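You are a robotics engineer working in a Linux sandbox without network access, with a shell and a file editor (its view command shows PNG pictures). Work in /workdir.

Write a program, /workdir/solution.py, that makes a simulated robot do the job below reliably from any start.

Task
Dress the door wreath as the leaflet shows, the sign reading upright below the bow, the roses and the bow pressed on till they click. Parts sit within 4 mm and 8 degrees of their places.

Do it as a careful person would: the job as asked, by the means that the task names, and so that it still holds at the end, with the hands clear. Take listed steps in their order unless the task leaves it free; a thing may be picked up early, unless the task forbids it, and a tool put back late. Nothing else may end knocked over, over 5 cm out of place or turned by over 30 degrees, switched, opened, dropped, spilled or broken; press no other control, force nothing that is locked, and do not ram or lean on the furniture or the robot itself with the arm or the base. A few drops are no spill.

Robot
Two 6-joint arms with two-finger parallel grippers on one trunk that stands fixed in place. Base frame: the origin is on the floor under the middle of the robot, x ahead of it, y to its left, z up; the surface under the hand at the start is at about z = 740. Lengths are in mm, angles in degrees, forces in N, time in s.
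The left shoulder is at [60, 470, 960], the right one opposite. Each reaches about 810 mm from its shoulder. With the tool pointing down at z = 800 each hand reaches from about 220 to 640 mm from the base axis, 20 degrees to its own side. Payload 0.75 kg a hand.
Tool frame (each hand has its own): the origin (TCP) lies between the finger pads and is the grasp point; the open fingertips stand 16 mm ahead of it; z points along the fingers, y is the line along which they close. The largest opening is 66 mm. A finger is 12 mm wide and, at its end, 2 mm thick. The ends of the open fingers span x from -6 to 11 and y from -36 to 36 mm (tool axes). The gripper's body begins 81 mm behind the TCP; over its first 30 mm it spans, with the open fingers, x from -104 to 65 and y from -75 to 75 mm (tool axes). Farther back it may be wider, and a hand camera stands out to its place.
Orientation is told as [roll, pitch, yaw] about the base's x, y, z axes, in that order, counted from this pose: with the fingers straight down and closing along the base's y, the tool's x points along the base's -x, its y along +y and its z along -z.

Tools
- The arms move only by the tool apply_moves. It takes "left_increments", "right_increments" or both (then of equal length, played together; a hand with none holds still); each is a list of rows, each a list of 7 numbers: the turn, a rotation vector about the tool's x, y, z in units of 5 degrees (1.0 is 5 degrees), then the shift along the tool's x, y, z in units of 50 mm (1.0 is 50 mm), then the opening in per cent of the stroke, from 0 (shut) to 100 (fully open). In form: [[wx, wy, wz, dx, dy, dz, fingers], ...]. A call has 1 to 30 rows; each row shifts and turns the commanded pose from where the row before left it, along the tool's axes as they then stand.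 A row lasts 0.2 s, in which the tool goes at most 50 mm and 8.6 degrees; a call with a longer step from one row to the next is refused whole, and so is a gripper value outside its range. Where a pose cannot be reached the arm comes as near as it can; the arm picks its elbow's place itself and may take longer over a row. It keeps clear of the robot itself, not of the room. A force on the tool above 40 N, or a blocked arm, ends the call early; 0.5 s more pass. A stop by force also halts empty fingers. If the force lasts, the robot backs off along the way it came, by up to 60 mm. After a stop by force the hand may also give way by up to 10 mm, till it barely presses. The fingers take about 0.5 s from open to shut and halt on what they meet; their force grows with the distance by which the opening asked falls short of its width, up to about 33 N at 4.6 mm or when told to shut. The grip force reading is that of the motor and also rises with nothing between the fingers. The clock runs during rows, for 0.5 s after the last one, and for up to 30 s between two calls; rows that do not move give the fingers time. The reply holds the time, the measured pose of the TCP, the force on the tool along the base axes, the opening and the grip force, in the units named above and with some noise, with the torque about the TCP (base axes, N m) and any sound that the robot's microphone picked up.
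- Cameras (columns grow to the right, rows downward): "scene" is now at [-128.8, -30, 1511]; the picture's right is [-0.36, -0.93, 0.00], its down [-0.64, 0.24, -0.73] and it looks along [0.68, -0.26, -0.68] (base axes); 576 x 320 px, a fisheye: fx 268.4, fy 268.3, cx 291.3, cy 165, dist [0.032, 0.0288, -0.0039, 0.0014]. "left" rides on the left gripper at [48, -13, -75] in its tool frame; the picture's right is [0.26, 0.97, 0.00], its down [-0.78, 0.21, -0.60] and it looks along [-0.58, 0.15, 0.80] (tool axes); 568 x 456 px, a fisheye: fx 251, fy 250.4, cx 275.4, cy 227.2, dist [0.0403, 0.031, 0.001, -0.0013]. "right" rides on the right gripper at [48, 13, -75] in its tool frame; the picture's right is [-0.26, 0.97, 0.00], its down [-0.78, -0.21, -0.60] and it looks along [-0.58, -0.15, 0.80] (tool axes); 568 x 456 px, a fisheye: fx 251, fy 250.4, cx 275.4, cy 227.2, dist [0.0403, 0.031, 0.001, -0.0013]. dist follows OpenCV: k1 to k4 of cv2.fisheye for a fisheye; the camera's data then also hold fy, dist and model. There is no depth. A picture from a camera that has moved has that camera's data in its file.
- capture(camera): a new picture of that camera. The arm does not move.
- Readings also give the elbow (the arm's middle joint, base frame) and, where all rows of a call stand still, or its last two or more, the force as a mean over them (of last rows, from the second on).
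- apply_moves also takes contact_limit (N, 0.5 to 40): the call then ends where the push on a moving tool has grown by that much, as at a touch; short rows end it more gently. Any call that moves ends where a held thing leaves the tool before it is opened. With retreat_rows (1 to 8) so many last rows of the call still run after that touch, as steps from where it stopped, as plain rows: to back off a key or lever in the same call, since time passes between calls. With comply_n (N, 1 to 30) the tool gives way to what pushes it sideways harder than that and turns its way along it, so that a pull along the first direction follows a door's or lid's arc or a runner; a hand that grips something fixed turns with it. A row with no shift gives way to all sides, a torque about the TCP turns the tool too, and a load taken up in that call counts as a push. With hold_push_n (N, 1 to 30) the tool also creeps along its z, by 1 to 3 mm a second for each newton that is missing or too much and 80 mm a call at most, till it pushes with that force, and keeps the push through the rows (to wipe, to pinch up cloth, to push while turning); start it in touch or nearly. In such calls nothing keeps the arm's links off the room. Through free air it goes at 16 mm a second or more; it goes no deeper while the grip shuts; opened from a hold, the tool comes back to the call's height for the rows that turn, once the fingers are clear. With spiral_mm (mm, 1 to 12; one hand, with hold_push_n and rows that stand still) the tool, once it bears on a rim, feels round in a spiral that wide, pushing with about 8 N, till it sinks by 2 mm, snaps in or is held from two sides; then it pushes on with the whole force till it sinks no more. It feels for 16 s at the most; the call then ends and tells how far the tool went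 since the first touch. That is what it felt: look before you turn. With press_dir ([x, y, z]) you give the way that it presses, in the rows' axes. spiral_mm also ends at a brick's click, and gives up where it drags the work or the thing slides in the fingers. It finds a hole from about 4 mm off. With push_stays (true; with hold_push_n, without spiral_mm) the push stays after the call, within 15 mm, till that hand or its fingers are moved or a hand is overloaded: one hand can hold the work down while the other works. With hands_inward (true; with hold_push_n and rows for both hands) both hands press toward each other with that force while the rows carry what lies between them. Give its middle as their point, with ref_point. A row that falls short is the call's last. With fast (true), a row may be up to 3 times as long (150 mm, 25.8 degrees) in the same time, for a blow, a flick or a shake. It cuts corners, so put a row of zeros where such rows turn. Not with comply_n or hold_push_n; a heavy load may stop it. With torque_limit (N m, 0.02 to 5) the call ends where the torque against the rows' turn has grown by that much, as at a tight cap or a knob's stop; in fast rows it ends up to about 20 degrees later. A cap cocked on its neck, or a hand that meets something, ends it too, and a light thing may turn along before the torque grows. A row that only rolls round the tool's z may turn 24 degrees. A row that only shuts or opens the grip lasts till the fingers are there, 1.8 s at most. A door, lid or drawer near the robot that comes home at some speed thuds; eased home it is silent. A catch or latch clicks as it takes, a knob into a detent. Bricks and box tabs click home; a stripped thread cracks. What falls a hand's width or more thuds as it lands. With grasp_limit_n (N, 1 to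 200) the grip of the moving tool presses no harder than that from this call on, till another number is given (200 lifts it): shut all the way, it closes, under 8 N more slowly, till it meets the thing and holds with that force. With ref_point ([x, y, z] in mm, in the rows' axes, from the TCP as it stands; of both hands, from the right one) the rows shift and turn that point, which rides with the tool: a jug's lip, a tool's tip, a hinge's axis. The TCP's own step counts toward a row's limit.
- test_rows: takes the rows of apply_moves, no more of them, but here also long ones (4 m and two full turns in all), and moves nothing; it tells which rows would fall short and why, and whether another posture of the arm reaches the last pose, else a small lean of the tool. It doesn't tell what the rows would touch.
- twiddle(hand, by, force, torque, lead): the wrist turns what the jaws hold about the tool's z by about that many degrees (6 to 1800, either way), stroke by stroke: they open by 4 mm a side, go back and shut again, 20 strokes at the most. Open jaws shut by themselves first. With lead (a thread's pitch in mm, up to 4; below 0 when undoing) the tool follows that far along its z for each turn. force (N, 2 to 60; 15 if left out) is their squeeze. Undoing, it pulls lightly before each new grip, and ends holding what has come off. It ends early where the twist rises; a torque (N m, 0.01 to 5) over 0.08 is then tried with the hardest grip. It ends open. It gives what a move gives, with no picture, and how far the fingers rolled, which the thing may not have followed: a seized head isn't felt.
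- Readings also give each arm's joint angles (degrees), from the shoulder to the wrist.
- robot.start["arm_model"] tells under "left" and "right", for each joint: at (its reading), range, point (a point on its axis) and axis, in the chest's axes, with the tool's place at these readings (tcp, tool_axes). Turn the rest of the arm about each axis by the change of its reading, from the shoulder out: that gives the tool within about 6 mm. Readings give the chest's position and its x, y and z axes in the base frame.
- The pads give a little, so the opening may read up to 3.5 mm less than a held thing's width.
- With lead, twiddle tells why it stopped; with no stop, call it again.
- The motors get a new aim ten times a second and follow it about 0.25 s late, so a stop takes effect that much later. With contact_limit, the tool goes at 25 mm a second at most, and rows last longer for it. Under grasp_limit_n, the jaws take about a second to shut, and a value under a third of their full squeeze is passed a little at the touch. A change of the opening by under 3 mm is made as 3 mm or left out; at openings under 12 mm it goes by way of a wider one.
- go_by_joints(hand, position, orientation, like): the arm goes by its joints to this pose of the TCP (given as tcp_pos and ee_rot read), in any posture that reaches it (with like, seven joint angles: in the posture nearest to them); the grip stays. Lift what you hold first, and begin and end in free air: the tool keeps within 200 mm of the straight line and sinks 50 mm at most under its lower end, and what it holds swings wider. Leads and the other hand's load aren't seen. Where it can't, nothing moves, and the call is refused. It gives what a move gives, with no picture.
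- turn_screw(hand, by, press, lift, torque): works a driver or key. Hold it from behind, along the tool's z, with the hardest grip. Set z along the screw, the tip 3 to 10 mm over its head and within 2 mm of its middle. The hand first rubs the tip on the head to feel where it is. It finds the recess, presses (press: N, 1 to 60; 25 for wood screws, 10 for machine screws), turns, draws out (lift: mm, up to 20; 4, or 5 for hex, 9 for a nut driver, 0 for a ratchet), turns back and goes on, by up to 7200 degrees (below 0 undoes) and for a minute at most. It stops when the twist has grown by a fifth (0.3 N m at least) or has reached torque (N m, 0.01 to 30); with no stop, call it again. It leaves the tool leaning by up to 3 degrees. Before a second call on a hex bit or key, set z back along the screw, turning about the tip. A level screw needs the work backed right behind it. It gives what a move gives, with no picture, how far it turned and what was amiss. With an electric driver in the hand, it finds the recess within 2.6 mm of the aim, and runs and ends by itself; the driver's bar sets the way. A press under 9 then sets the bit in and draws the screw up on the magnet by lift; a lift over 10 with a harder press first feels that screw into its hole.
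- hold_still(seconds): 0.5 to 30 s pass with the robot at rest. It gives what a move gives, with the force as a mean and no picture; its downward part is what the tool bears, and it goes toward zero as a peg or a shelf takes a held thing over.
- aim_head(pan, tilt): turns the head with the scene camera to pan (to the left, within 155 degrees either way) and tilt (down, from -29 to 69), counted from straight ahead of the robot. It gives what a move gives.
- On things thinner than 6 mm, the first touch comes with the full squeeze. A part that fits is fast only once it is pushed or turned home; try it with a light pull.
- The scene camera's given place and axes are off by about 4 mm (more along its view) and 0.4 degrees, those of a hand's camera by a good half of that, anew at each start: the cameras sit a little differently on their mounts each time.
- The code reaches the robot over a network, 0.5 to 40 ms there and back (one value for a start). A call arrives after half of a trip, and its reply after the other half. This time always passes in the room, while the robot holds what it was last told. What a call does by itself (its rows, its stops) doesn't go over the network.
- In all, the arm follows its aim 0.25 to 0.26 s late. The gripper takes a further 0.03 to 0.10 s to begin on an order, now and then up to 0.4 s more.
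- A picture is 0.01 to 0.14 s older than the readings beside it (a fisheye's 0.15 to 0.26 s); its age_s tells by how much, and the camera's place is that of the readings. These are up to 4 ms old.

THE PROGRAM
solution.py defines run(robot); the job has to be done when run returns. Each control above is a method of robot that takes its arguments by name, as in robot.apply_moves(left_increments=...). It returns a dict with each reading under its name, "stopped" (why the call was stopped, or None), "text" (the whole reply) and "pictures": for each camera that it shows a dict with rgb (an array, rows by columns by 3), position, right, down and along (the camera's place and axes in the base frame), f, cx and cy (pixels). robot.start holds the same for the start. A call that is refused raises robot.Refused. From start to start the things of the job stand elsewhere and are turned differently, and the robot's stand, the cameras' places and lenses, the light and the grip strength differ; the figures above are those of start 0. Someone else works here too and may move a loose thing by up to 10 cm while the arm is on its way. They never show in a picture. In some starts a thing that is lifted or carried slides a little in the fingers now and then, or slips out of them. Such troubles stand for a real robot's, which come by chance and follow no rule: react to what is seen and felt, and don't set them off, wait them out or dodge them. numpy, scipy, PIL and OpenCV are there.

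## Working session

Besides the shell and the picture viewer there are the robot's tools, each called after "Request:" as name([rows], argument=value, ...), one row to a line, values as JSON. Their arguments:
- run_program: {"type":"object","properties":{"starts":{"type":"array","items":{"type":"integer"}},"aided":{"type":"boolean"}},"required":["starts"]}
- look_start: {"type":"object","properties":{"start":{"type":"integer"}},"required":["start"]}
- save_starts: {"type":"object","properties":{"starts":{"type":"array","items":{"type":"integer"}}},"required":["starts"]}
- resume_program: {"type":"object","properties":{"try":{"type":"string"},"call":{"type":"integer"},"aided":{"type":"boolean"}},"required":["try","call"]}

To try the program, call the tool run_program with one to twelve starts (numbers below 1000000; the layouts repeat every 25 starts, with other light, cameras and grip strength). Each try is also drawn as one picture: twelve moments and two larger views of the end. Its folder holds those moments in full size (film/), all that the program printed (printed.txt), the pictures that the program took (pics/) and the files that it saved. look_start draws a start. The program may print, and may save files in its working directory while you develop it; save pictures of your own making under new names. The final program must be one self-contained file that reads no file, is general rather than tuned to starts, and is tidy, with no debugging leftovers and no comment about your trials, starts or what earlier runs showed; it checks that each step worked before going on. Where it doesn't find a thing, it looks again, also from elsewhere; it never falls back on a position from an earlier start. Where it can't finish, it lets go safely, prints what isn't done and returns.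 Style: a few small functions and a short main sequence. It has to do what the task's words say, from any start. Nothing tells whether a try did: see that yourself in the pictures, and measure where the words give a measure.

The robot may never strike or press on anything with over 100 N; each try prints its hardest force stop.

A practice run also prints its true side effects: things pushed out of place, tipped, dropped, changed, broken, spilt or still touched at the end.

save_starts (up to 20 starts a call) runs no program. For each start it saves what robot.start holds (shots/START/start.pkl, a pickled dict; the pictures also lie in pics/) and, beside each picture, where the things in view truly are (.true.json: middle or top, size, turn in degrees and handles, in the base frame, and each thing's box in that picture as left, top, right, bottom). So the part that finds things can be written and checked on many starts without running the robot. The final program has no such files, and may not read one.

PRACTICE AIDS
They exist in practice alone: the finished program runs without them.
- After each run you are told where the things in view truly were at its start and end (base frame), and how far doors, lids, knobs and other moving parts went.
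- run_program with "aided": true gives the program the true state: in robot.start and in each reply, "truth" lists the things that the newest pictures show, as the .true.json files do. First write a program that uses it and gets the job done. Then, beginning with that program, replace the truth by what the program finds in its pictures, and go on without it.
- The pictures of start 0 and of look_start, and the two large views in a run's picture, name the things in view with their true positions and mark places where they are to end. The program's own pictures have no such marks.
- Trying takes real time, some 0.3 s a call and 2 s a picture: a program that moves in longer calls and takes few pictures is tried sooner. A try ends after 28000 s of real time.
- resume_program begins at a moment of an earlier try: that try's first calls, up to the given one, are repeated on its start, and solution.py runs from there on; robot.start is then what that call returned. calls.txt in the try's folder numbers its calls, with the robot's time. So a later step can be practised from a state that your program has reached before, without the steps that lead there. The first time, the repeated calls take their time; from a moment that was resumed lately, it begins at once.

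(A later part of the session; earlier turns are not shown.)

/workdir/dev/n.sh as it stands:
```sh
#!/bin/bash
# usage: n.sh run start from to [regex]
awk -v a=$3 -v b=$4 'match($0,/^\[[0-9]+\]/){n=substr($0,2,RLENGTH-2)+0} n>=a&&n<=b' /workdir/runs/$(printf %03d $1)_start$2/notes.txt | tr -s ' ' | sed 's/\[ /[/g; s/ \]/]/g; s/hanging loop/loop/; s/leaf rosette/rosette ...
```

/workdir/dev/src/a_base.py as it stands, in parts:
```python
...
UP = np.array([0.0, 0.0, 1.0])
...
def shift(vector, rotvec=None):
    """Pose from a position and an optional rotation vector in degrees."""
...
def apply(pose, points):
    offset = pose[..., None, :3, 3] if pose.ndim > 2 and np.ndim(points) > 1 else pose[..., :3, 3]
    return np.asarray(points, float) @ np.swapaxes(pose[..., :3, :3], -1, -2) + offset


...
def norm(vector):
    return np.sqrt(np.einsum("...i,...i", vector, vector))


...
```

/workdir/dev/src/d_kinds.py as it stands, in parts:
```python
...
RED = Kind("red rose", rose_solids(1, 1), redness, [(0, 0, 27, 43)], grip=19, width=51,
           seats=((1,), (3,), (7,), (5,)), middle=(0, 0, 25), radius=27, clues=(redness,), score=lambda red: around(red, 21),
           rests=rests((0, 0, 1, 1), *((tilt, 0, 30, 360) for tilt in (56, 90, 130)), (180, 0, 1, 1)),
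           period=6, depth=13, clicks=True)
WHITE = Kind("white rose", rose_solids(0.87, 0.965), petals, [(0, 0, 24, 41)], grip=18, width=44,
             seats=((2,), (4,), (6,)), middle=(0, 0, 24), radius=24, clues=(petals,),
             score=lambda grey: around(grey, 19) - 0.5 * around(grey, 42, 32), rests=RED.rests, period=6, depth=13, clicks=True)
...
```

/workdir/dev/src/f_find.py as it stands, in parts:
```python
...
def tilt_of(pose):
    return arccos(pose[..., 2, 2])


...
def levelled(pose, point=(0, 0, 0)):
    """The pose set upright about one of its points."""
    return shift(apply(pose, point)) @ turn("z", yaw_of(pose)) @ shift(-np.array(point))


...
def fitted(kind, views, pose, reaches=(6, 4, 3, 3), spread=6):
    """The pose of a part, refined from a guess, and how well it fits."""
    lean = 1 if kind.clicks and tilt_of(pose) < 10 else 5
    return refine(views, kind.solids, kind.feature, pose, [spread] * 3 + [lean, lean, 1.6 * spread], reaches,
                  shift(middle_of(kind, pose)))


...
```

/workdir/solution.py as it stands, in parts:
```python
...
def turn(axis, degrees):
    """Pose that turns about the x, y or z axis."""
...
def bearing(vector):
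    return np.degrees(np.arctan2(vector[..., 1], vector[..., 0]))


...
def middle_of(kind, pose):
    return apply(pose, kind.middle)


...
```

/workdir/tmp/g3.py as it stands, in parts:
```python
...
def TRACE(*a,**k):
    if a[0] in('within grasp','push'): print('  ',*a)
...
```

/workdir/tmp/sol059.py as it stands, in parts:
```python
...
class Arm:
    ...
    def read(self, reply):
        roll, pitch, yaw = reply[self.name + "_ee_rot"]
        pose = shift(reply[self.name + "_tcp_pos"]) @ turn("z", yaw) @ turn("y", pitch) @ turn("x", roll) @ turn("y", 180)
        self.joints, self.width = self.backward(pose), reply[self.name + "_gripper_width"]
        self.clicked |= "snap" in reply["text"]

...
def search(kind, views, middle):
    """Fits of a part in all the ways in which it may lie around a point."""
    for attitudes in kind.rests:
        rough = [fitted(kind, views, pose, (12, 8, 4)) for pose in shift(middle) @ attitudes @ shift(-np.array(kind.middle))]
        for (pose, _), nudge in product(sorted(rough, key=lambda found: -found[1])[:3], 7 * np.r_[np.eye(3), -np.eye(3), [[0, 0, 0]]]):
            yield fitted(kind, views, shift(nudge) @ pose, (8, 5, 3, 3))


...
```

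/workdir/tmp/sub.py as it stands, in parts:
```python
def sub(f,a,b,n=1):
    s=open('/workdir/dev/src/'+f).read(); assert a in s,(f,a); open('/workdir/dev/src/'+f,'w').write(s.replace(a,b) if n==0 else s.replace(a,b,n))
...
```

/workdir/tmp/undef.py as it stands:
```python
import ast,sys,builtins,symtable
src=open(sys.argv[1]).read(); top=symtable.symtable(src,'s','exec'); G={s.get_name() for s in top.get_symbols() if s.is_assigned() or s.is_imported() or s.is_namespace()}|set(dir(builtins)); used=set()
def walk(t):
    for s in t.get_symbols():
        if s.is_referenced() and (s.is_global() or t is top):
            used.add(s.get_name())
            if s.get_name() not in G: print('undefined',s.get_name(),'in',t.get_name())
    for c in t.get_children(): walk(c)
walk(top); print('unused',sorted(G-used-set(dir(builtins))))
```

```bash
cd /workdir; cp old/solution_057.py solution.py; R=$(ls runs | tail -1 | cut -c1-3); for s in 138 147 115 127 131 136; do echo == $s; W=150 dev/n.sh $((10#$R)) $s 140 900 "FORCED|within|TROUBLE|RESULT|inspect|ease|plan|grab|last look|goal" | tail -17; done
```

```text
== 138
[149] inspect red rose 0.53 [351.6 -420.2 745.6] 53 -91 parterr [-2.4 19.8 25.6] T 53 yaw -2 #5
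[149] plan red rose 48 None inf
[149] plan red rose 96 right 10.0
[149] plan red rose 144 right 6.5
[156] last look red rose 0.41 [-0.1 1 0.3] parterr [-2.6 20.9 26] T 53 yaw -2 #6
[162] grab red rose 50.8 [-0.1 0.7 -1.1] [30.1 30.4 124 -48.5 57.2 157.1]
[165] goal 142 2.7
[192] inspect red rose 0.46 [426.1 -347.6 752.2] 50 -173 parterr [25.1 4.4 10.2] T 140 yaw -3 #9
[192] RESULT red rose 50.04688297771063
== 147
[148] inspect red rose 0.54 [569.9 -366.7 752] 58 -81 parterr [-0.1 22.3 31] T 59 yaw 0 #5
[148] plan red rose 48 None inf
[148] plan red rose 96 right 6.4
[155] last look red rose 0.44 [-0.3 0.4 0.1] parterr [-0.4 22.8 31.1] T 59 yaw 1 #6
[159] grab red rose 50.9 [1 -0.2 0.2] [24.8 61.9 58.4 -48.6 85.8 121.6]
[162] goal 88 1.2
[189] inspect red rose 0.55 [422.1 -225.4 793.5] 174 86 parterr [-1.9 0.6 44.5] T 180 yaw 1 #9
[189] FORCED red rose 7.779315202036118
[189] within grasp inf [8.6]
[189] FORCED red rose 7.779315202036118
[189] plan red rose 48 right 3.4
[196] last look red rose 0.36 [-0.8 1.4 0.1] #10
[200] grab red rose 12.2 [0.1 0.4 -0.9] [55.1 46.2 87.3 -50.5 80.6 134.4]
[203] goal 18 1.0
[230] inspect red rose 0.57 [506.4 -342.8 756.6] 52 114 parterr [7.4 -11.8 28.6] T 52 yaw 1 #13
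[230] RESULT red rose 51.988594657051635
== 115
[140] inspect white rose 0.47 [313.8 -242.9 740.6] 47 -168 parterr [16.8 13.1 19.6] T 61 yaw 3 #4
[140] plan white rose 48 None inf
[140] plan white rose 96 None inf
[140] plan white rose 144 right 8.7
[147] last look white rose 0.28 [1.1 0.5 0.3] parterr [17.9 13.7 20] T 61 yaw -3 #5
[151] grab white rose 44.8 [-0.1 1.7 -0.6] [34.3 37.3 103.9 13.4 70.3 14.6]
[154] goal 140 2.7
[182] inspect white rose 0.4 [415.9 -241.9 790.1] 178 164 parterr [3.9 9.1 41.1] T 180 yaw -2 #8
[182] FORCED white rose 4.909435728215864
[182] within grasp inf [8.3]
[182] FORCED white rose 4.909435728215864
[182] plan white rose 48 right 3.4
[189] last look white rose 0.29 [-1.6 -1.5 0.6] #9
[193] grab white rose 12.2 [-0.1 0.8 0.2] [12.5 48.4 83.2 41.2 88.4 -138.3]
[196] goal 14 2.1
[225] inspect white rose 0.42 [533.7 -165.7 756.2] 56 118 parterr [6.7 -6.7 25.2] T 57 yaw -2 #12
[225] RESULT white rose 56.07805781325175
== 127
[145] inspect red rose 0.56 [562.2 -466.6 745.9] 54 -94 parterr [-3.8 22.4 25.9] T 56 yaw -2 #5
[145] plan red rose 48 None inf
[145] plan red rose 96 None inf
[145] plan red rose 144 right 6.3
[152] last look red rose 0.41 [-0.3 0.3 0.6] parterr [-4.1 22.8 26.5] T 56 yaw -3 #6
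[155] grab red rose 50.8 [1.9 -0.4 -1.6] [8.8 51.8 71.8 -34.6 70.5 117]
[158] goal 127 3.4
[186] inspect red rose 0.51 [369 -397 791.7] 175 70 parterr [-8 1 42.7] T 180 yaw 1 #9
[186] FORCED red rose 5.148820692062424
[186] within grasp inf [8.4]
[186] FORCED red rose 5.148820692062424
[186] plan red rose 48 right 5.9
[193] last look red rose 0.53 [-0.7 -0.2 -0.1] #10
[196] grab red rose 12.2 [-0.4 0.1 0.6] [-8.8 37.5 104.2 33.7 79.5 22.4]
[199] goal 44 2.7
[227] inspect red rose 0.51 [385.1 -191.3 753.3] 49 -47 parterr [-20.9 13.7 25.3] T 52 yaw 2 #13
[227] RESULT red rose 49.26066011471344
== 131
[144] last look red rose 0.51 [-0.4 0.7 0.2] parterr [-2 21.6 26.8] T 54 yaw -2 #6
[147] grab red rose 51.1 [1.1 1.4 -1.2] [31.5 59.8 65.7 -48.4 85.4 136.9]
[150] goal 85 1.1
[178] inspect red rose 0.54 [530.3 -269.5 792] 173 51 parterr [-4.7 1.5 43] T 180 yaw -2 #9
[178] FORCED red rose 6.153528622315648
[178] within grasp inf [8.2]
[178] FORCED red rose 6.153528622315648
[178] plan red rose 48 right 2.2
[185] last look red rose 0.49 [0.2 -0.6 0.1] #10
[189] grab red rose 12.2 [1.5 0.3 -0.2] [2.4 46.4 86.5 66.1 65.9 -126.5]
[192] goal 16 1.4
[220] inspect red rose 0.58 [466 -266.2 752.3] 48 143 parterr [12 -7.2 24.3] T 52 yaw -3 #13
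[220] RESULT red rose 48.348672953766325
== 136
[141] inspect red rose 0.59 [314.1 -411.6 746] 54 171 parterr [19.1 -0.6 27] T 52 yaw -1 #5
[141] plan red rose 48 None inf
[141] plan red rose 96 None inf
[141] plan red rose 144 right 6.7
[148] last look red rose 0.34 [1.3 1.3 0.4] parterr [20.4 0.7 27.4] T 52 yaw 0 #6
[159] grab red rose 51.7 [-1.1 -0.1 1.9] [20.8 35.4 114.1 -6.8 77.4 -161.9]
[162] goal 140 1.0
[190] inspect red rose 0.52 [417 -348.8 792.2] 175 61 parterr [-1 0.2 43.2] T 180 yaw 0 #9
[190] FORCED red rose 4.832855145079776
[190] within grasp inf [8.3]
[190] FORCED red rose 4.832855145079776
[190] plan red rose 48 right 4.2
[197] last look red rose 0.37 [1 -1.5 0.3] #10
[201] grab red rose 12.7 [1 0.5 0.9] [2.1 49.7 79.2 30.6 99.2 -154.4]
[204] goal 13 1.5
[232] inspect red rose 0.54 [563.3 -187.8 752.2] 48 101 parterr [-0.7 -11.8 28.2] T 52 yaw -2 #13
[232] RESULT red rose 47.54874793890745
```

```bash
cd /workdir && python3 - <<'E'
import glob,re,numpy as np
rows={'red':[],'white':[]}; miss=0; n=0
for f in glob.glob('runs/0[4-6]*/notes.txt'):
    L=open(f).read().split('\n')
    for i,l in enumerate(L):
        m=re.search(r'inspect (red|white) rose ([\d.]+) \[(.*?)\] (\d+) (-?\d+) parterr \[(.*?)\] T (\d+)',l)
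        if m and float(m[2])>.33 and 30<int(m[4])<70 and 35<int(m[7])<75 and abs(np.array(m[6].split(),float)).max()<40:
            rest=' '.join(L[i+1:i+45]); t=re.search(r'TRUE \[.*?\] tilt (\d+)',rest)
            rows[m[1]].append((int(m[4]),int(m[7]),int(t[1]) if t else -1,'would not go' in ' '.join(L[i+1:i+70])))
for k,r in rows.items():
    r=np.array(r); print(k,len(r),'est',np.percentile(r[:,0],[0,10,50,90,100]),'true',np.percentile(r[:,1],[0,10,50,90,100]),'err',np.percentile(r[:,0]-r[:,1],[0,10,50,90,100]),'fails',r[:,3].sum())
    for lo in (52,54,56): e=np.maximum(r[:,0],lo)-r[:,1]; print('  clip',lo,np.percentile(e,[0,10,50,90,100]),np.sqrt((e**2).mean()),'was',np.sqrt(((r[:,0]-r[:,1])**2).mean()))
    print(sorted(map(tuple,r.tolist()))[:14])
E
```

```text
red 43 est [44.  46.2 50.  55.  58. ] true [50. 51. 53. 56. 59.] err [-9.  -5.8 -2.   0.8  5. ] fails 0
  clip 52 [-4. -2.  0.  2.  5.] 1.7320508075688772 was 3.5926281110332092
  clip 54 [-4.  -1.8  1.   3.8  5. ] 2.172770174813282 was 3.5926281110332092
  clip 56 [-2.  0.  3.  5.  6.] 3.4941812096085396 was 3.5926281110332092
[(44, 53, -1, 0), (46, 50, 6, 0), (46, 53, -1, 0), (46, 53, -1, 0), (46, 54, -1, 0), (47, 50, -1, 0), (48, 50, 5, 0), (48, 52, -1, 0), (48, 52, -1, 0), (48, 53, -1, 0), (48, 54, -1, 0), (49, 52, -1, 0), (49, 52, 3, 0), (49, 52, 6, 0)]
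white 24 est [44.  47.3 54.5 59.  63. ] true [55. 56. 56. 61. 61.] err [-14. -12.  -2.   1.   2.] fails 7
  clip 52 [-9.  -6.8 -2.   1.   2. ] 3.851406669430448 was 6.171169527191206
  clip 54 [-7.  -5.4 -2.   1.   2. ] 2.92261298612503 was 6.171169527191206
  clip 56 [-5. -4.  0.  1.  2.] 2.0615528128088303 was 6.171169527191206
[(44, 56, 15, 1), (45, 55, 11, 1), (47, 61, -1, 0), (48, 60, 1, 1), (48, 61, 20, 1), (49, 55, 8, 1), (50, 56, 11, 1), (51, 56, -1, 0), (53, 57, 6, 0), (54, 56, -1, 0), (54, 56, -1, 0), (54, 56, -1, 0), (55, 56, 1, 0), (55, 56, 1, 0)]
```

```bash
cd /workdir && ls dev dev/src && cat dev/src/f_find.py
```

```text
dev:
aid.py
bowonly.py
cal1.py
cal2.py
cal3.py
drops.py
drops2.py
drops3.py
e1.py
e10.py
e11.py
e12.py
e13.py
e14.py
e15.py
e16.py
e17.py
e18.py
e19.py
e2.py
e20.py
e21.py
e3.py
e4.py
e5.py
e6.py
e7.py
e8.py
e9.py
edge.py
final.py
fing.py
fing2.py
fr1.py
fr2.py
fr3.py
fr4.py
geo.py
head0.py
leaf.py
lib.py
mk.sh
mont.py
n.sh
plot.py
res.py
show.py
src
t1.py
t2.py
tries.py
truths.py
view.py

dev/src:
a_base.py
b_view.py
c_fit.py
d_kinds.py
e_ring.py
f_find.py
g_plan.py
h_bench.py
i_moves.py
j_main.py
x_log.py
# ----------------------------------------------------------- finding the parts

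BOARD_HALF = np.array([180, 400])
SURE, LIKELY, FAINT = 0.42, 0.3, 0.25  # scores of a fit or a sighting


def tilt_of(pose):
    return arccos(pose[..., 2, 2])


def yaw_of(pose):
    return bearing(pose[..., :2, 0] + pose[..., 1::-1, 1] * [1, -1])


def levelled(pose, point=(0, 0, 0)):
    """The pose set upright about one of its points."""
    return shift(apply(pose, point)) @ turn("z", yaw_of(pose)) @ shift(-np.array(point))


def find_board(views, near):
    places = grid([*near[:2], BOARD], (330, 560))
    wood, = overhead(views, places, warmth)
    yaw, middle, _ = best((yaw, *peak(places, oblong(wood, BOARD_HALF, yaw) - 0.6 * oblong(wood, BOARD_HALF + 30, yaw)))
                          for yaw in range(-15, 16, 3))
    top = box(*np.outer(BOARD_HALF, (-1, 1)), (0,))
    return refine(views, [top], warmth, shift(middle) @ turn("z", yaw), [6, 6, 0.01, 0.01, 0.01, 2], (10, 6, 4))[0]


def floor(board, points):
    return np.where((abs(apply(inverse(board), points)[..., :2]) < BOARD_HALF).all(-1), BOARD, TABLE)


def fitted(kind, views, pose, reaches=(6, 4, 3, 3), spread=6):
    """The pose of a part, refined from a guess, and how well it fits."""
    lean = 1 if kind.clicks and tilt_of(pose) < 10 else 5
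    return refine(views, kind.solids, kind.feature, pose, [spread] * 3 + [lean, lean, 1.6 * spread], reaches,
                  shift(middle_of(kind, pose)))


def squeezed(kind, held, grasp):
    """A part's pose in the tool's frame once the pads have closed on it: midway between them and square to them."""
    pinch, along = apply(held, kind.pinch * UP), held[:3, :3] @ np.cross(UP, grasp[:3, 1])
    square = along * [1, 0, 1]
    return shift(pinch * [1, 0, 1], np.degrees(np.cross(along, square / norm(square)))) @ shift(-pinch) @ held


def in_hand(glances, kind, grasped):
    """The pose of a held part in the tool's frame. All glances come from one side, so it stays close to the grasp."""
    sigma = np.array([1.1, 0.7, 1.1, *((0.7, 2, 0.7) if kind is SIGN else (3, 0.8, 3))]) / np.sqrt(len(glances))
    return refine(glances, kind.solids, kind.feature, grasped, sigma, frame=shift(apply(grasped, kind.pinch * UP)))[0]


def right_way_up(views, sign):
    """The sign's pose with the bulk of its lettering, the small letters, in its lower half."""
    writing, = overhead(views, apply(sign, grid([0, 0, 4.5], (14, 70), 1)), ink)
    return sign if writing[:10].mean() > writing[-10:].mean() else sign @ turn("z", 180)


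def unlikeliness(kind, pose, views, board, heap):
    """What counts against a pose: that it is tipped, sunk into the table or afloat, or overturned with no green stem showing."""
    points = apply(pose, np.concatenate(kind.solids))
    stem = overhead(views, apply(pose, lathe([(5, 1)], 8))[None], greenness).mean() if tilt_of(pose) > 75 else 0.4
    afloat = abs((points[:, 2] - floor(board, points)).min() - heap / 2) - heap / 2
    return 0.03 * (tilt_of(pose) > 25) + 0.15 * ramp(afloat, 8, 23) + 0.2 * (0.4 - stem)


def search(kind, views, middle):
    """Fits of a part in all the ways in which it may lie around a point."""
    for attitudes in kind.rests:
        rough = [fitted(kind, views, pose, (12, 8, 4)) for pose in shift(middle) @ attitudes @ shift(-np.array(kind.middle))]
        for (pose, _), nudge in product(sorted(rough, key=lambda found: -found[1])[:3], 7 * np.r_[np.eye(3), -np.eye(3), [[0, 0, 0]]]):
            yield fitted(kind, views, shift(nudge) @ pose, (8, 5, 3, 3))


def recognise(kind, views, near, board, heap=0):
    """The pose of the part of this kind near a place, and how well it fits the close views; it may lie on things heap mm high."""
    near = np.array([*near[:2], floor(board, near) + kind.middle[2]])
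    levels = [grid(near + rise * UP, 2 * kind.radius + 30) for rise in np.arange(-9, 26 + heap, 6)]
    middle, clue = best(peak(places, kind.score(*overhead(views, places, *kind.clues)) - ramp(norm((places - near)[..., :2]), 20, 120))
                        for places in levels)
    tries = []
    for nudge in (0, *(14 * heading(np.array([180, 270, 90, 0])) + 8 * UP)):
        tries += search(kind, views, middle + nudge)
        pose, score = max(tries, key=lambda found: found[1] - unlikeliness(kind, found[0], views, board, heap))
        if score > SURE:
            break
    if kind.clicks and tilt_of(pose) < (15 if kind is BOW else 30):
        pose, score = fitted(kind, views, levelled(pose, kind.middle))
    TRACE("recognise", score, clue, only=False)
    score = min(score - max(unlikeliness(kind, pose, views, board, heap), 0), clue + 0.3 * ramp(tilt_of(pose), 10, 20))
    return right_way_up(views, pose) if kind is SIGN else pose, score


def spot(views, region, weight, missing, known):
    """(kind, rough pose, score) of what looks like the missing parts; the places of other parts count less."""
    sightings, known = [], list(known)
    for kind in filter(missing.get, (RED, ROSETTE, LOOP, SIGN, BOW, WHITE)):
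        places = region + (kind.middle[2] - 2 + 10 * (kind is SIGN)) * UP
        score = weight(kind, places) * kind.score(*overhead(views, places, *kind.clues))
        for other, pose in known:
            taken = gaps(places, cylinders([(other, pose)])) < 15
            score = np.where(taken, 0 if other is kind else np.minimum(score, FAINT + 0.05 * score), score)
        for count in range(missing[kind] + 2):
            place, value = peak(places, score)
            score = score * (norm(places - place) > 1.5 * kind.radius)
            sightings.append((kind, shift(place - kind.middle), value if count < missing[kind] else min(value, SURE)))
        known += [(kind, pose) for other, pose, value in sightings if other is kind and value > SURE]
    return [sighting for sighting in sightings if sighting[2] > FAINT]
```

```bash
cd /workdir && cat dev/final.py && cat tmp/sub.py
```

```text
import glob,re,sys
s=''.join(open(f).read() for f in sorted(glob.glob('/workdir/dev/src/[a-w]_*.py')))
s=re.sub(r'except Trouble as trouble:\n +TRACE\("TROUBLE", trouble\)\n( +let_go)',r'except Trouble:\n\1',s)
s=re.sub(r'^ *TRACE\(.*\n','',s,flags=re.M)
s=s.replace('for count in range(8):\n            before','for _ in range(8):\n            before')
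s=s.rstrip('\n')+'\n'
assert 'TRACE' not in s
open(sys.argv[1] if len(sys.argv)>1 else '/workdir/solution.py','w').write(s)
def sub(f,a,b,n=1):
    s=open('/workdir/dev/src/'+f).read(); assert a in s,(f,a); open('/workdir/dev/src/'+f,'w').write(s.replace(a,b) if n==0 else s.replace(a,b,n))
def between(f,a,b,new):
    s=open('/workdir/dev/src/'+f).read(); i=s.index(a); j=s.index(b,i) if b else len(s); open('/workdir/dev/src/'+f,'w').write(s[:i]+new+s[j:])
```

```bash
cd /workdir && cat dev/src/d_kinds.py && cat dev/src/j_main.py
```

```text
# ------------------------------------------------------------------- parts
# A part's frame lies at the foot of its hole, with x toward the top of the wreath.

PEGS = 100 * heading(45 * np.arange(8))
PEG_NAMES = ("top", "top left", "left", "bottom left", "bottom", "bottom right", "right", "top right")


def peg_solids():
    return [lathe([(3.2, 0), (3.2, 10)], 12), lathe([(2.1, 10), (2.1, 17), (1.1, 20)], 12), lathe([(9.2, 0), (9.2, -1.2)])]


def rose_solids(wide, high):
    bloom = lathe([(9.3, 10), (18.3, 13.9), (23.5, 21.8), (26.2, 32), (25.4, 39), (14.9, 42.2)])
    return [bloom * [wide, wide, high], lathe([(6.5, 0), (6.5, 10)], 12)]


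def rosette_solids():
    half = np.array([(7, 3, 2.4), (14, 9, 4.5), (22, 12.4, 6.3), (30, 12.3, 6.8), (38, 8.3, 5.6), (44.7, 0, 3.4)])
    return [apply(turn("z", 72 * k - 90), np.r_[half, half * [1, -1, 1]]) for k in range(5)] + [lathe([(8, 0), (8, 10)], 16)]


def bow_solids():
    angle = np.arange(12) * np.pi / 6
    out, up = np.sin(angle / 2), np.sin(angle)
    half = [np.concatenate([apply(turn("z", swing), np.c_[length * out, side * (5 + 3.5 * out), 18.3 + height * up])
                            for side in (-1, 1)]) for swing, length, height in ((73, 40.4, 7), (102.2, 34.6, 8.1))]
    half.append(np.array([(-5, 0, 18.6), (-4, 7, 18.6), (-37, 25, 9.7), (-44, 10, 10.3)]))
    return half + [solid * [1, -1, 1] for solid in half] + [lathe([(4, 17), (6.5, 22), (4, 28)], 8), lathe([(6.5, 0), (6.5, 14)], 12)]


def loop_solids():
    return [lathe([(7.8, 0), (7.8, 10.4)], 16), box((6, 26), (-3.6, 3.6), (0, 3)), lathe([(23.6, 0.2), (23.6, 2.2)], 32) + [47, 0, 0]]


def wire_score(lines):
    """How clearly a circle of wire shows in the third worst of its eight sectors."""
    places, sectors = grid([0, 0, 0], 39), []
    for angle in range(0, 360, 45):
        inner, wire, outer = (mean_over(lines, (abs(wrap(bearing(places) - angle)) <= 22.5) & (abs(norm(places) - radius) <= half))
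                              for radius, half in ((10, 5), (22.5, 3), (34, 4)))
        sectors.append(wire - np.maximum(inner, outer))
    return 2 * np.sort(sectors, 0)[2]


def plate_score(novel, grey, crimson):
    plate = novel + grey
    shape = np.max([oblong(plate, (21, 114), yaw) - oblong(plate, (39, 132), yaw) for yaw in range(0, 180, 6)], 0)
    return 2 * shape * ramp(around(crimson, 21), 0, 0.12)


def rests(*tilts):
    """Ways to lie: for each tilt, given as (degrees, toward, step of yaw, period of yaw), a stack of all its yaws."""
    return [turn("z", np.arange(0, period, step) + toward) @ turn("y", tilt) @ turn("z", -toward) for tilt, toward, step, period in tilts]


@dataclass(eq=False)
class Kind:
    """What the parts of one sort have in common."""
    name: str
    solids: list  # its shape, as convex point sets
    feature: callable  # what tells it from its background
    bulk: list  # (x, y, radius, top) of upright cylinders that hold it
    grip: float  # height at which the finger tips hold it
    width: float  # its width there
    seats: tuple = ()  # the pegs that each part goes on
    middle: tuple = (0, 0, 0)  # the point at which it is spotted
    radius: float = 0  # about how far it reaches from there
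    clues: tuple = ()  # features whose overhead images go into score
    score: callable = None
    rests: tuple = ()  # orientations in which it may lie
    period: int = 360  # degrees after which it looks the same
    spins: tuple = tuple(range(0, 360, 6))  # directions in which the hand may lean over it
    play: int = 0  # degrees by which closing fingers may straighten it
    offsets: tuple = (0,)  # places along its y at which it may be held
    depth: float = 0  # how far behind the finger tips the pads bear on it
    clicks: bool = False

    @property
    def pinch(self):
        return self.grip + self.depth


ROSETTE = Kind("leaf rosette", rosette_solids(), greenness, [(0, 0, 42, 6), (0, 0, 8, 10)], grip=5.5, width=15,
               seats=((5,), (7,), (3,), (1,)), middle=(0, 0, 5), radius=42, clues=(greenness,),
               score=lambda green: around(green, 36), period=72,
               rests=rests((0, 0, 12, 72), (28, 0, 24, 360), (28, 36, 24, 360)))
SIGN = Kind("sign", [box((-20, 20), (-112, 112), (0.8, 4.5))], greyness, [(0, y, 23, 5) for y in range(-96, 97, 32)],
            grip=-5, width=39, seats=((2, 6),), middle=(0, 0, 4), radius=110, clues=(novelty, greyness, ink),
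            score=plate_score, rests=rests((0, 0, 6, 180), (18, 90, 8, 360)), spins=(90, 270), offsets=range(-80, 81, 20))
LOOP = Kind("hanging loop", loop_solids(), brass, [(0, 0, 8, 10), (47, 0, 25, 3)], grip=4.5, width=15,
            seats=((0,),), middle=(47, 0, 2), radius=30, clues=(wiry,), score=wire_score,
            rests=rests((0, 0, 15, 360), *((28, toward, 20, 360) for toward in (0, 90, 180, 270))),
            spins=tuple(6 * round(22.5 * flat / 6) for flat in range(16)))
RED = Kind("red rose", rose_solids(1, 1), redness, [(0, 0, 27, 43)], grip=19, width=51,
           seats=((1,), (3,), (7,), (5,)), middle=(0, 0, 25), radius=27, clues=(redness,), score=lambda red: around(red, 21),
           rests=rests((0, 0, 1, 1), *((tilt, 0, 30, 360) for tilt in (56, 90, 130)), (180, 0, 1, 1)),
           period=6, depth=13, clicks=True)
WHITE = Kind("white rose", rose_solids(0.87, 0.965), petals, [(0, 0, 24, 41)], grip=18, width=44,
             seats=((2,), (4,), (6,)), middle=(0, 0, 24), radius=24, clues=(petals,),
             score=lambda grey: around(grey, 19) - 0.5 * around(grey, 42, 32), rests=RED.rests, period=6, depth=13, clicks=True)
BOW = Kind("bow", bow_solids(), goldness, [(0, 22, 23, 27), (0, -22, 23, 27), (-22, 0, 28, 22)], grip=19.5, width=14,
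           seats=((0,),), middle=(-6, 0, 16), radius=42, clues=(ribbon,), score=lambda gold: 1.25 * around(gold, 27),
           rests=rests((0, 0, 20, 360), (42, 0, 15, 360), (30, 105, 20, 360), (30, -105, 20, 360), (180, 0, 20, 360)),
           spins=(90, 270), play=30, clicks=True)
PEG = Kind("peg", peg_solids(), whiteness, [], grip=12.5, width=4.5)
VINE = Kind("vine", [], None, [], grip=-17, width=46, spins=(90, 270))
LEAF = Kind("leaf", [], None, [], grip=1, width=24, spins=(0, 180))
WIRE = Kind("wire", [], None, [], grip=-4, width=5, spins=(90, 270))
LEAFLET_ORDER = (ROSETTE, SIGN, LOOP, RED, WHITE, BOW)


def other_hold(kind, frame, **hold):
    """A part as a kind that is held elsewhere than usual, and the frame of that hold."""
    solids = [apply(inverse(frame), solid) for solid in kind.solids]
    return replace(kind, solids=solids, middle=apply(inverse(frame), kind.middle), **hold), frame


STEMS = {kind: other_hold(kind, shift(length * UP) @ turn("x", 180), grip=grip, depth=0, width=13, spins=Kind.spins, play=0,
                          bulk=[(x, -y, radius, length - top) for x, y, radius, top in kind.bulk])
         for kind, length, grip in ((RED, 10, 3), (WHITE, 10, 3), (BOW, 14, 6))}
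LOBES = dict(other_hold(BOW, shift([0, 29 * side, 18.3]) @ turn("x", -90 * side) @ turn("z", 90), bulk=[(0, 0, 43, -58)],
                        grip=-5, depth=5, width=15) for side in (-1, 1))


def seat_on_ring(kind, pegs):
    return shift(PEGS[list(pegs)].mean(0) + 11.5 * kind.clicks * UP)


def handles(kind, pose, pinned):
    """(kind, pose) of the places by which a part on its peg can be turned."""
    if kind is ROSETTE:
        return [(LEAF, pose @ turn("z", angle - 90) @ shift([30, 0, 0])) for angle in range(0, 360, 72)]
    if kind is LOOP and pinned:
        return [(WIRE, pose @ shift([47, 0, -1]) @ turn("z", angle) @ shift([22.5, 0, 0])) for angle in (-90, -75, -60, 60, 75, 90)]
    return [(kind, pose)]


def middle_of(kind, pose):
    return apply(pose, kind.middle)


def cylinders(parts):
    """(x, y, radius, top) of upright cylinders that hold these (kind, pose)."""
    rows = [[*apply(pose, (x, y, top / 2))[:2], radius, apply(pose, lathe([(0, 0), (0, top), (radius, top / 2)]) + [x, y, 0])[:, 2].max()]
            for kind, pose in parts for x, y, radius, top in kind.bulk]
    return np.reshape(rows, (-1, 4))


def gaps(places, obstacles):
    """Level distance from each place to the nearest cylinder."""
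    return (norm(places[..., None, :2] - obstacles[:, :2]) - obstacles[:, 2]).min(-1, initial=np.inf)


# ------------------------------------------------------------------ the job

def choices(bench, kind, pegs, attempt):
    """Rough poses of the loose parts of a kind; the nearest to the seat comes first, and another on each new attempt."""
    poses = [pose for other, pose in bench.loose() if other is kind]
    poses.sort(key=lambda pose: norm((pose - bench.seat(kind, pegs))[:3, 3]))
    first = attempt % max(len(poses), 1)
    return poses[first:] + poses[:first]


def find(bench, kind, pegs, attempt):
    """The pose of a loose part of a kind; where a look fails, both hands look from other places and less will do."""
    likely = [bench.nearest_arm(pose[:3, 3]) for pose in choices(bench, kind, pegs, attempt)[:1]]
    for again, arms in enumerate((likely, bench.arms, bench.arms)):
        for arm in arms:
            bench.survey(arm, attempt + again)
        sure = choices(bench, kind, pegs, attempt)
        faint = [pose for pose, _ in bench.candidates(kind)[len(sure):len(sure) + 2 * again]]
        for guess in bench.released.pop(kind, []) + sure + faint:
            pose = bench.inspect(kind, guess, max(0.36 - 0.03 * (attempt + again), FAINT))
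            if pose is not None:
                return pose
    raise Trouble(f"no loose {kind.name} is in sight")


def bring_within_reach(bench, kind, pegs, attempt):
    """Draw the ring toward the arm on the part's side where the seat is a strain for it."""
    for pose in choices(bench, kind, pegs, attempt)[:1]:
        arm = bench.nearest_arm(pose[:3, 3])
        costs = {arm: onward(bench, arm, kind, bench.seat(kind, pegs)).min() for arm in bench.arms}
        TRACE("reach", kind.name, pegs, arm.name, list(costs.values()))
        if costs[arm] > EASY or bench.overhangs():
            draw_ring(bench, (300, -120 * arm.side), 40 if min(costs.values()) < FAIR else 3)


def deliver(bench, kind, pegs, pose):
    """Take a part to its seat, by way of resting places where one grasp does not do.

    A part creeps round on its peg till another is on it, so it is set straight each time just before."""
    beneath = {BOW: LOOP, RED: ROSETTE}.get(kind)
    for _ in range(4):
        pose = within_grasp(bench, kind, pose)
        if pose is None or beneath and mount(bench, beneath, pegs) and (beneath, pegs) not in bench.placed:
            break
        seat = bench.seat(kind, pegs)
        attitudes = (np.eye(4), pose) if tilt_of(pose) < 100 else ON_ITS_SIDE
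        goal_lists = chain([[(seat, 0)]], (stopovers(bench, kind, attitude, pose, seat) for attitude in attitudes))
        arm, index, goal, like = carry(bench, kind, pose, goal_lists)
        if index == 0:
            thread(bench, arm, pegs, like)
            bench.placed.append((kind, pegs))
            return release(arm, kind)
        set_down(bench, arm, goal @ like)
        pose = bench.inspect(kind, goal @ like)
    raise Trouble(f"the {kind.name} did not get to its peg")


def seen_at_seat(bench, kind, pegs):
    """The pose of a part on its pegs as close views show it, or None; the other hand looks where one fails."""
    middle = middle_of(kind, bench.seat(kind, pegs))
    for arm in sorted(bench.arms, key=lambda arm: norm(arm.tool()[:3, 3] - middle)):
        views = close_views(bench.use(arm), middle, 200 if kind is SIGN else 150)
        bench.follow_ring(views, whole=True)
        bench.mask(views, [] if kind.clicks else [RED, WHITE, BOW])
        seat = bench.seat(kind, pegs)
        starts = [lifted(seat, 10)] + [seat @ turn("z", angle) for angle in (0, -12, 12, -24, 24)]
        pose, score = best(refine(views, kind.solids, kind.feature, start, [1.5, 1.5, 2, 3, 4, 5]) for start in starts)
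        TRACE("check", kind.name, round(score, 2), (inverse(seat) @ pose)[:3, 3], round(tilt_of(pose), 1), round(wrap(yaw_of(inverse(seat) @ pose), kind.period), 1), draw=(views, kind, pose), part=(kind, pose), ring=bench.ring)
        if score > LIKELY:
            return pose


def true_up(bench, kind, pegs):
    """Check a part on the ring: put it on anew where it is not down on its peg, and turn it where it is askew."""
    pinned = bench.pinned(pegs)
    for _ in range(4):
        pose = seen_at_seat(bench, kind, pegs)
        if pose is None:
            bench.placed = [entry for entry in bench.placed if pinned or entry != (kind, pegs)]
            bench.released[kind] = [bench.seat(kind, pegs)]
            raise Trouble(f"the {kind.name} is not seen at its place")
        error = inverse(bench.seat(kind, pegs)) @ pose
        angle = bearing(middle_of(kind, error)) if kind is LOOP else wrap(yaw_of(error), kind.period)
        if not pinned and (norm(error[:3, 3]) > (7 if kind is LOOP else 5) or tilt_of(error) > {LOOP: 15, SIGN: 3}.get(kind, 7)):
            deliver(bench, kind, pegs, pose)
        elif abs(angle) < (8 if kind.clicks else 3.5 if not pinned else 5 if kind is LOOP else 6.5):
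            return
        elif kind.clicks:
            break
        else:
            if kind is LOOP and pinned:
                draw_ring(bench, (300, -120 * bench.nearest_arm(pose[:3, 3]).side))
            twist(bench, kind, pegs, angle)
    raise Trouble(f"the {kind.name} does not lie as it should")


def mount(bench, kind, pegs):
    """Fill one seat or check it, starting anew after whatever goes wrong; what is still amiss then, or None."""
    for attempt in range(8):
        try:
            if (kind, pegs) not in bench.placed:
                bring_within_reach(bench, kind, pegs, attempt)
                deliver(bench, kind, pegs, find(bench, kind, pegs, attempt))
            if kind not in (RED, WHITE):
                true_up(bench, kind, pegs)
            return None
        except Trouble as trouble:
            TRACE("TROUBLE", trouble)
            amiss = str(trouble)
            let_go(bench)
            if attempt > 0 and bench.pinned(pegs):
                break
    return amiss


def dress(bench, amiss):
    """Put the parts on in the leaflet's order; those that can still turn are checked again at the end."""
    turn_ring(bench)
    draw_ring(bench, (330, 0))
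    for kind in (*LEAFLET_ORDER, LOOP, ROSETTE):
        for pegs in kind.seats:
            amiss[kind, pegs] = mount(bench, kind, pegs)
            if (kind, pegs) not in bench.placed:
                return


def report(amiss):
    for (kind, pegs), reason in amiss.items():
        if reason:
            print(f"Not done: the {kind.name} on the {PEG_NAMES[pegs[0]]} peg ({reason}).")
    if not any(amiss.values()):
        print("The wreath is dressed.")


def run(robot):
    bench = Bench(robot)
    TRACE("bench", bench=bench)
    amiss = {(kind, pegs): "not put on" for kind in LEAFLET_ORDER for pegs in kind.seats}
    try:
        if any(get_bearings(bench) for _ in range(3)):
            dress(bench, amiss)
    except (ValueError, cv2.error, robot.Refused) as error:
        TRACE("TROUBLE", traceback.format_exc())
        print(f"The work had to stop: {error}")
        let_go(bench)
    for arm in bench.arms:
        with suppress(Trouble):
            arm.home()
    report(amiss)
```

```bash
cd /workdir && python3 - <<'E'
import sys; sys.path.insert(0,'tmp')
from sub import *
sub('f_find.py','''def find_board(views, near):''','''def tipped(pose, point, tilt):
    """The pose tipped on about one of its points till it has this tilt."""
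    axis, pivot = np.cross(UP, pose[:3, 2]), apply(pose, point)
    return shift(pivot, axis / norm(axis) * (tilt - tilt_of(pose))) @ shift(-pivot) @ pose


def find_board(views, near):''')
sub('f_find.py','''        pose, score = fitted(kind, views, levelled(pose, kind.middle))
    TRACE''','''        pose, score = fitted(kind, views, levelled(pose, kind.middle))
    elif 40 < tilt_of(pose) < kind.slump:
        pose = tipped(pose, kind.middle, kind.slump)
    TRACE''')
sub('d_kinds.py','''    clicks: bool = False
''','''    slump: float = 0  # the least tilt at which it rests once it has tipped over
    clicks: bool = False
''')
sub('d_kinds.py','''           period=6, depth=13, clicks=True)
WHITE''','''           period=6, depth=13, slump=52, clicks=True)
WHITE''')
sub('d_kinds.py','''rests=RED.rests, period=6, depth=13, clicks=True)''','''rests=RED.rests,
             period=6, depth=13, slump=56, clicks=True)''')
E
grep -n "def shift" -A12 dev/src/a_base.py
python3 dev/final.py && python3 tmp/undef.py solution.py; awk 'length>140' solution.py; wc solution.py; diff old/solution_057.py solution.py
```

```text
33:def shift(vector, rotvec=None):
34-    """Pose from a position and an optional rotation vector in degrees."""
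35-    pose = np.zeros(np.shape(vector)[:-1] + (4, 4)) + np.eye(4)
36-    pose[..., :3, 3] = vector
37-    if rotvec is not None:
38-        pose[:3, :3] = cv2.Rodrigues(np.radians(np.asarray(rotvec, float)))[0]
39-    return pose
40-
41-
42-def lifted(pose, height):
43-    return shift(height * UP) @ pose
44-
45-
unused ['run']
 1751 11478 86103 solution.py
620a621
>     slump: float = 0  # the least tilt at which it rests once it has tipped over
642c643
<            period=6, depth=13, clicks=True)
---
>            period=6, depth=13, slump=52, clicks=True)
645c646,647
<              score=lambda grey: around(grey, 19) - 0.5 * around(grey, 42, 32), rests=RED.rests, period=6, depth=13, clicks=True)
---
>              score=lambda grey: around(grey, 19) - 0.5 * around(grey, 42, 32), rests=RED.rests,
>              period=6, depth=13, slump=56, clicks=True)
657,660c659,662
< def other_hold(frame, **hold):
<     """The bow as a kind that is held elsewhere than at its knot, and the frame of that hold."""
<     solids = [apply(inverse(frame), solid) for solid in BOW.solids]
<     return replace(BOW, solids=solids, middle=apply(inverse(frame), BOW.middle), **hold), frame
---
> def other_hold(kind, frame, **hold):
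>     """A part as a kind that is held elsewhere than usual, and the frame of that hold."""
>     solids = [apply(inverse(frame), solid) for solid in kind.solids]
>     return replace(kind, solids=solids, middle=apply(inverse(frame), kind.middle), **hold), frame
663,664c665,668
< STEM, STEM_FRAME = other_hold(shift(14 * UP) @ turn("x", 180), grip=6, width=13, spins=Kind.spins, play=0)
< LOBES = dict(other_hold(shift([0, 29 * side, 18.3]) @ turn("x", -90 * side) @ turn("z", 90), bulk=[(0, 0, 43, -58)],
---
> STEMS = {kind: other_hold(kind, shift(length * UP) @ turn("x", 180), grip=grip, depth=0, width=13, spins=Kind.spins, play=0,
>                           bulk=[(x, -y, radius, length - top) for x, y, radius, top in kind.bulk])
>          for kind, length, grip in ((RED, 10, 3), (WHITE, 10, 3), (BOW, 14, 6))}
> LOBES = dict(other_hold(BOW, shift([0, 29 * side, 18.3]) @ turn("x", -90 * side) @ turn("z", 90), bulk=[(0, 0, 43, -58)],
828a833,838
> def tipped(pose, point, tilt):
>     """The pose tipped on about one of its points till it has this tilt."""
>     axis, pivot = np.cross(UP, pose[:3, 2]), apply(pose, point)
>     return shift(pivot, axis / norm(axis) * (tilt - tilt_of(pose))) @ shift(-pivot) @ pose
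> 
> 
897a908,909
>     elif 40 < tilt_of(pose) < kind.slump:
>         pose = tipped(pose, kind.middle, kind.slump)
1120c1132
<         return np.where(on_ring | (x > 190) & (y > -230) | (y > 420) | (x < -190), 0.45 if kind is ROSETTE else 0.5, 1)
---
>         return np.where(on_ring | (x > 190) & (y > -230) | (y > 420) | (x < -210), 0.45 if kind is ROSETTE else 0.5, 1)
1429,1437c1441,1450
< def spin_bow(bench, pose, angle):
<     """Spin the bow on its stem by up to an angle: the shut fingers push a lobe or a tail, low down, as far as the arm reaches."""
<     arm, tips = bench.use(bench.nearest_arm(pose[:3, 3])), np.array([5, 0, 16])
<     sweeps = yaw_of(pose) + np.sign(angle) * np.add.outer((36, 131), np.linspace(0, abs(angle) + 13, 8))
<     arc = min(apply(pose, 10 * UP) + 35 * heading(sweeps), key=lambda arc: norm(arc - arm.shoulder).mean())
<     paths = leaning(arc, bearing(arc[0] - arm.shoulder), np.arange(20, 60, 5)[:, None]) @ shift(-tips)
<     costs = np.maximum.accumulate(strain(bench, arm, PEG, paths, bench.obstacles(BOW, pose)), 1)
<     easiest = np.minimum(costs, 2 * HARD).sum(1).argmin()
<     path = paths[easiest][costs[easiest] < np.inf]
---
> def push(bench, kind, pose, routes, tips, depth=0):
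>     """Lead the shut finger tips along the easiest of some routes at a part, as far as an arm reaches; how they moved.
> 
>     They sink by a depth on the way."""
>     options = []
>     for arm, route in product(bench.arms, routes):
>         paths = leaning(route, bearing(route[0] - arm.shoulder), np.arange(20, 60, 5)[:, None]) @ shift(-np.array(tips))
>         costs = np.maximum.accumulate(strain(bench, arm, PEG, paths, bench.obstacles(kind, pose)), 1)
>         options += [(arm, path[cost < np.inf], -np.minimum(cost, 2 * HARD).sum()) for path, cost in zip(paths, costs)]
>     arm, path, _ = best(options)
1439,1440c1452,1453
<         raise Trouble("the bow is out of reach")
<     arm.fingers(0)
---
>         raise Trouble(f"the {kind.name} is out of reach")
>     bench.use(arm).fingers(0)
1445c1458
<     arm.follow(arm.solve(path[1:]), 5, free=False)
---
>     arm.follow(arm.solve(lifted(path[1:], -depth)), 5, free=False)
1447c1460,1469
<     arm.fingers(opening(BOW))
---
>     arm.fingers(opening(kind))
>     return (path[-1] - path[0])[:3, 3]
> 
> 
> def spin_bow(bench, pose, angle):
>     """Spin the bow on its stem by up to an angle by pushing a lobe or a tail, low down; where it went."""
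>     shoulder = bench.nearest_arm(pose[:3, 3]).shoulder
>     sweeps = yaw_of(pose) + np.sign(angle) * np.add.outer((36, 131), np.linspace(0, abs(angle) + 13, 8))
>     arc = min(apply(pose, 10 * UP) + 35 * heading(sweeps), key=lambda arc: norm(arc - shoulder).mean())
>     push(bench, BOW, pose, [arc], (5, 0, 16))
1451,1454c1473,1487
< def preparation(bench, pose):
<     """The step that makes the bow's knot easier to get at, or None where it is best taken as it lies."""
<     if tilt_of(pose) > 100:
<         return partial(move_aside, bench, STEM, pose, ON_AN_EDGE, frame=STEM_FRAME)
---
> def drag_loop(bench, pose):
>     """Drag the loop out from under the ring's leaves, with the finger tips inside its wire; where it went."""
>     start = np.array([*middle_of(LOOP, pose)[:2], BOARD + 0.5])
>     ways = heading(np.clip(bearing(start - bench.ring[:3, 3]) + np.arange(-60, 61, 30), -100, 100))
>     routes = [start + np.outer(np.linspace(0, 70, 8), way) for way in ways]
>     return shift(0.7 * push(bench, LOOP, pose, routes, (11, 0, 16), 3.5)) @ pose
> 
> 
> def easiest_grasp(bench, kind, pose):
>     """Strain of the easiest grasp of a part as it lies."""
>     return min(table(bench, arm, kind, aim).min() + extra for arm in bench.arms for aim, extra in plays(bench, kind, pose))
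> 
> 
> def bow_steps(bench, pose):
>     """(strain, step) of the ways to make the bow's knot easier to get at."""
1456,1458c1489
<     takings = {kind: min(table(bench, arm, kind, aim).min() + extra for aim, extra in plays(bench, kind, pose @ frame))
<                for kind, frame in {BOW: np.eye(4), **LOBES}.items()}
<     steps = [(takings[BOW], None)] + [(takings[lobe] + FAIR, partial(move_by_lobe, bench, lobe, pose)) for lobe in LOBES]
---
>     steps = [(easiest_grasp(bench, lobe, pose @ frame) + FAIR, partial(move_by_lobe, bench, lobe, pose)) for lobe, frame in LOBES.items()]
1462c1493,1509
<     return min(steps, key=lambda step: step[0])[1]
---
>     return steps
> 
> 
> def preparation(bench, kind, pose):
>     """The step that makes a part easier to get at, or None where it is best taken as it lies."""
>     if kind in STEMS and tilt_of(pose) > 100:
>         stem, frame = STEMS[kind]
>         step = partial(move_aside, bench, stem, pose, ON_AN_EDGE if kind is BOW else (*ON_ITS_SIDE, pose), frame=frame)
>         steps = [(-1 if kind is BOW else easiest_grasp(bench, stem, pose @ frame) + FAIR, step)]
>     elif kind is BOW:
>         steps = bow_steps(bench, pose)
>     elif kind is LOOP and pose[2, 3] < BOARD + 8 and 100 < norm((pose - bench.ring)[:2, 3]) < 150:
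>         failed = any(norm((tool - pose)[:3, 3]) < 40 for tool in bench.failed)
>         steps = [(0 if failed else HARD, partial(drag_loop, bench, pose))]
>     else:
>         return None
>     return min([(easiest_grasp(bench, kind, pose), None), *steps], key=lambda step: step[0])[1]
1465,1466c1512,1513
< def within_grasp(bench, pose):
<     """The bow's pose once a hand can get at its knot: it may have to be turned over, spun round or moved by a lobe first."""
---
> def within_grasp(bench, kind, pose):
>     """A part's pose once a hand can get at it: it may have to be turned over, spun round or moved first."""
1468c1515
<         step = pose is not None and preparation(bench, pose)
---
>         step = pose is not None and preparation(bench, kind, pose)
1471c1518
<         pose = bench.inspect(BOW, step())
---
>         pose = bench.inspect(kind, step())
1601c1648
<         pose = within_grasp(bench, pose) if kind is BOW else pose
---
>         pose = within_grasp(bench, kind, pose)
```

```bash
cd /workdir && python3 - <<'E'
import numpy as np, solution as s
p=s.shift([300,100,760])@s.turn("z",70)@s.turn("y",45)
q=s.tipped(p,s.RED.middle,52)
print(s.tilt_of(p),s.tilt_of(q),s.middle_of(s.RED,p),s.middle_of(s.RED,q),s.bearing(p[:3,2]),s.bearing(q[:3,2]))
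E
cp solution.py old/solution_062.py
```

```text
45.0 52.0 [306.04611907 116.61157561 777.67766953] [306.04611907 116.61157561 777.67766953] 70.0 70.0
```

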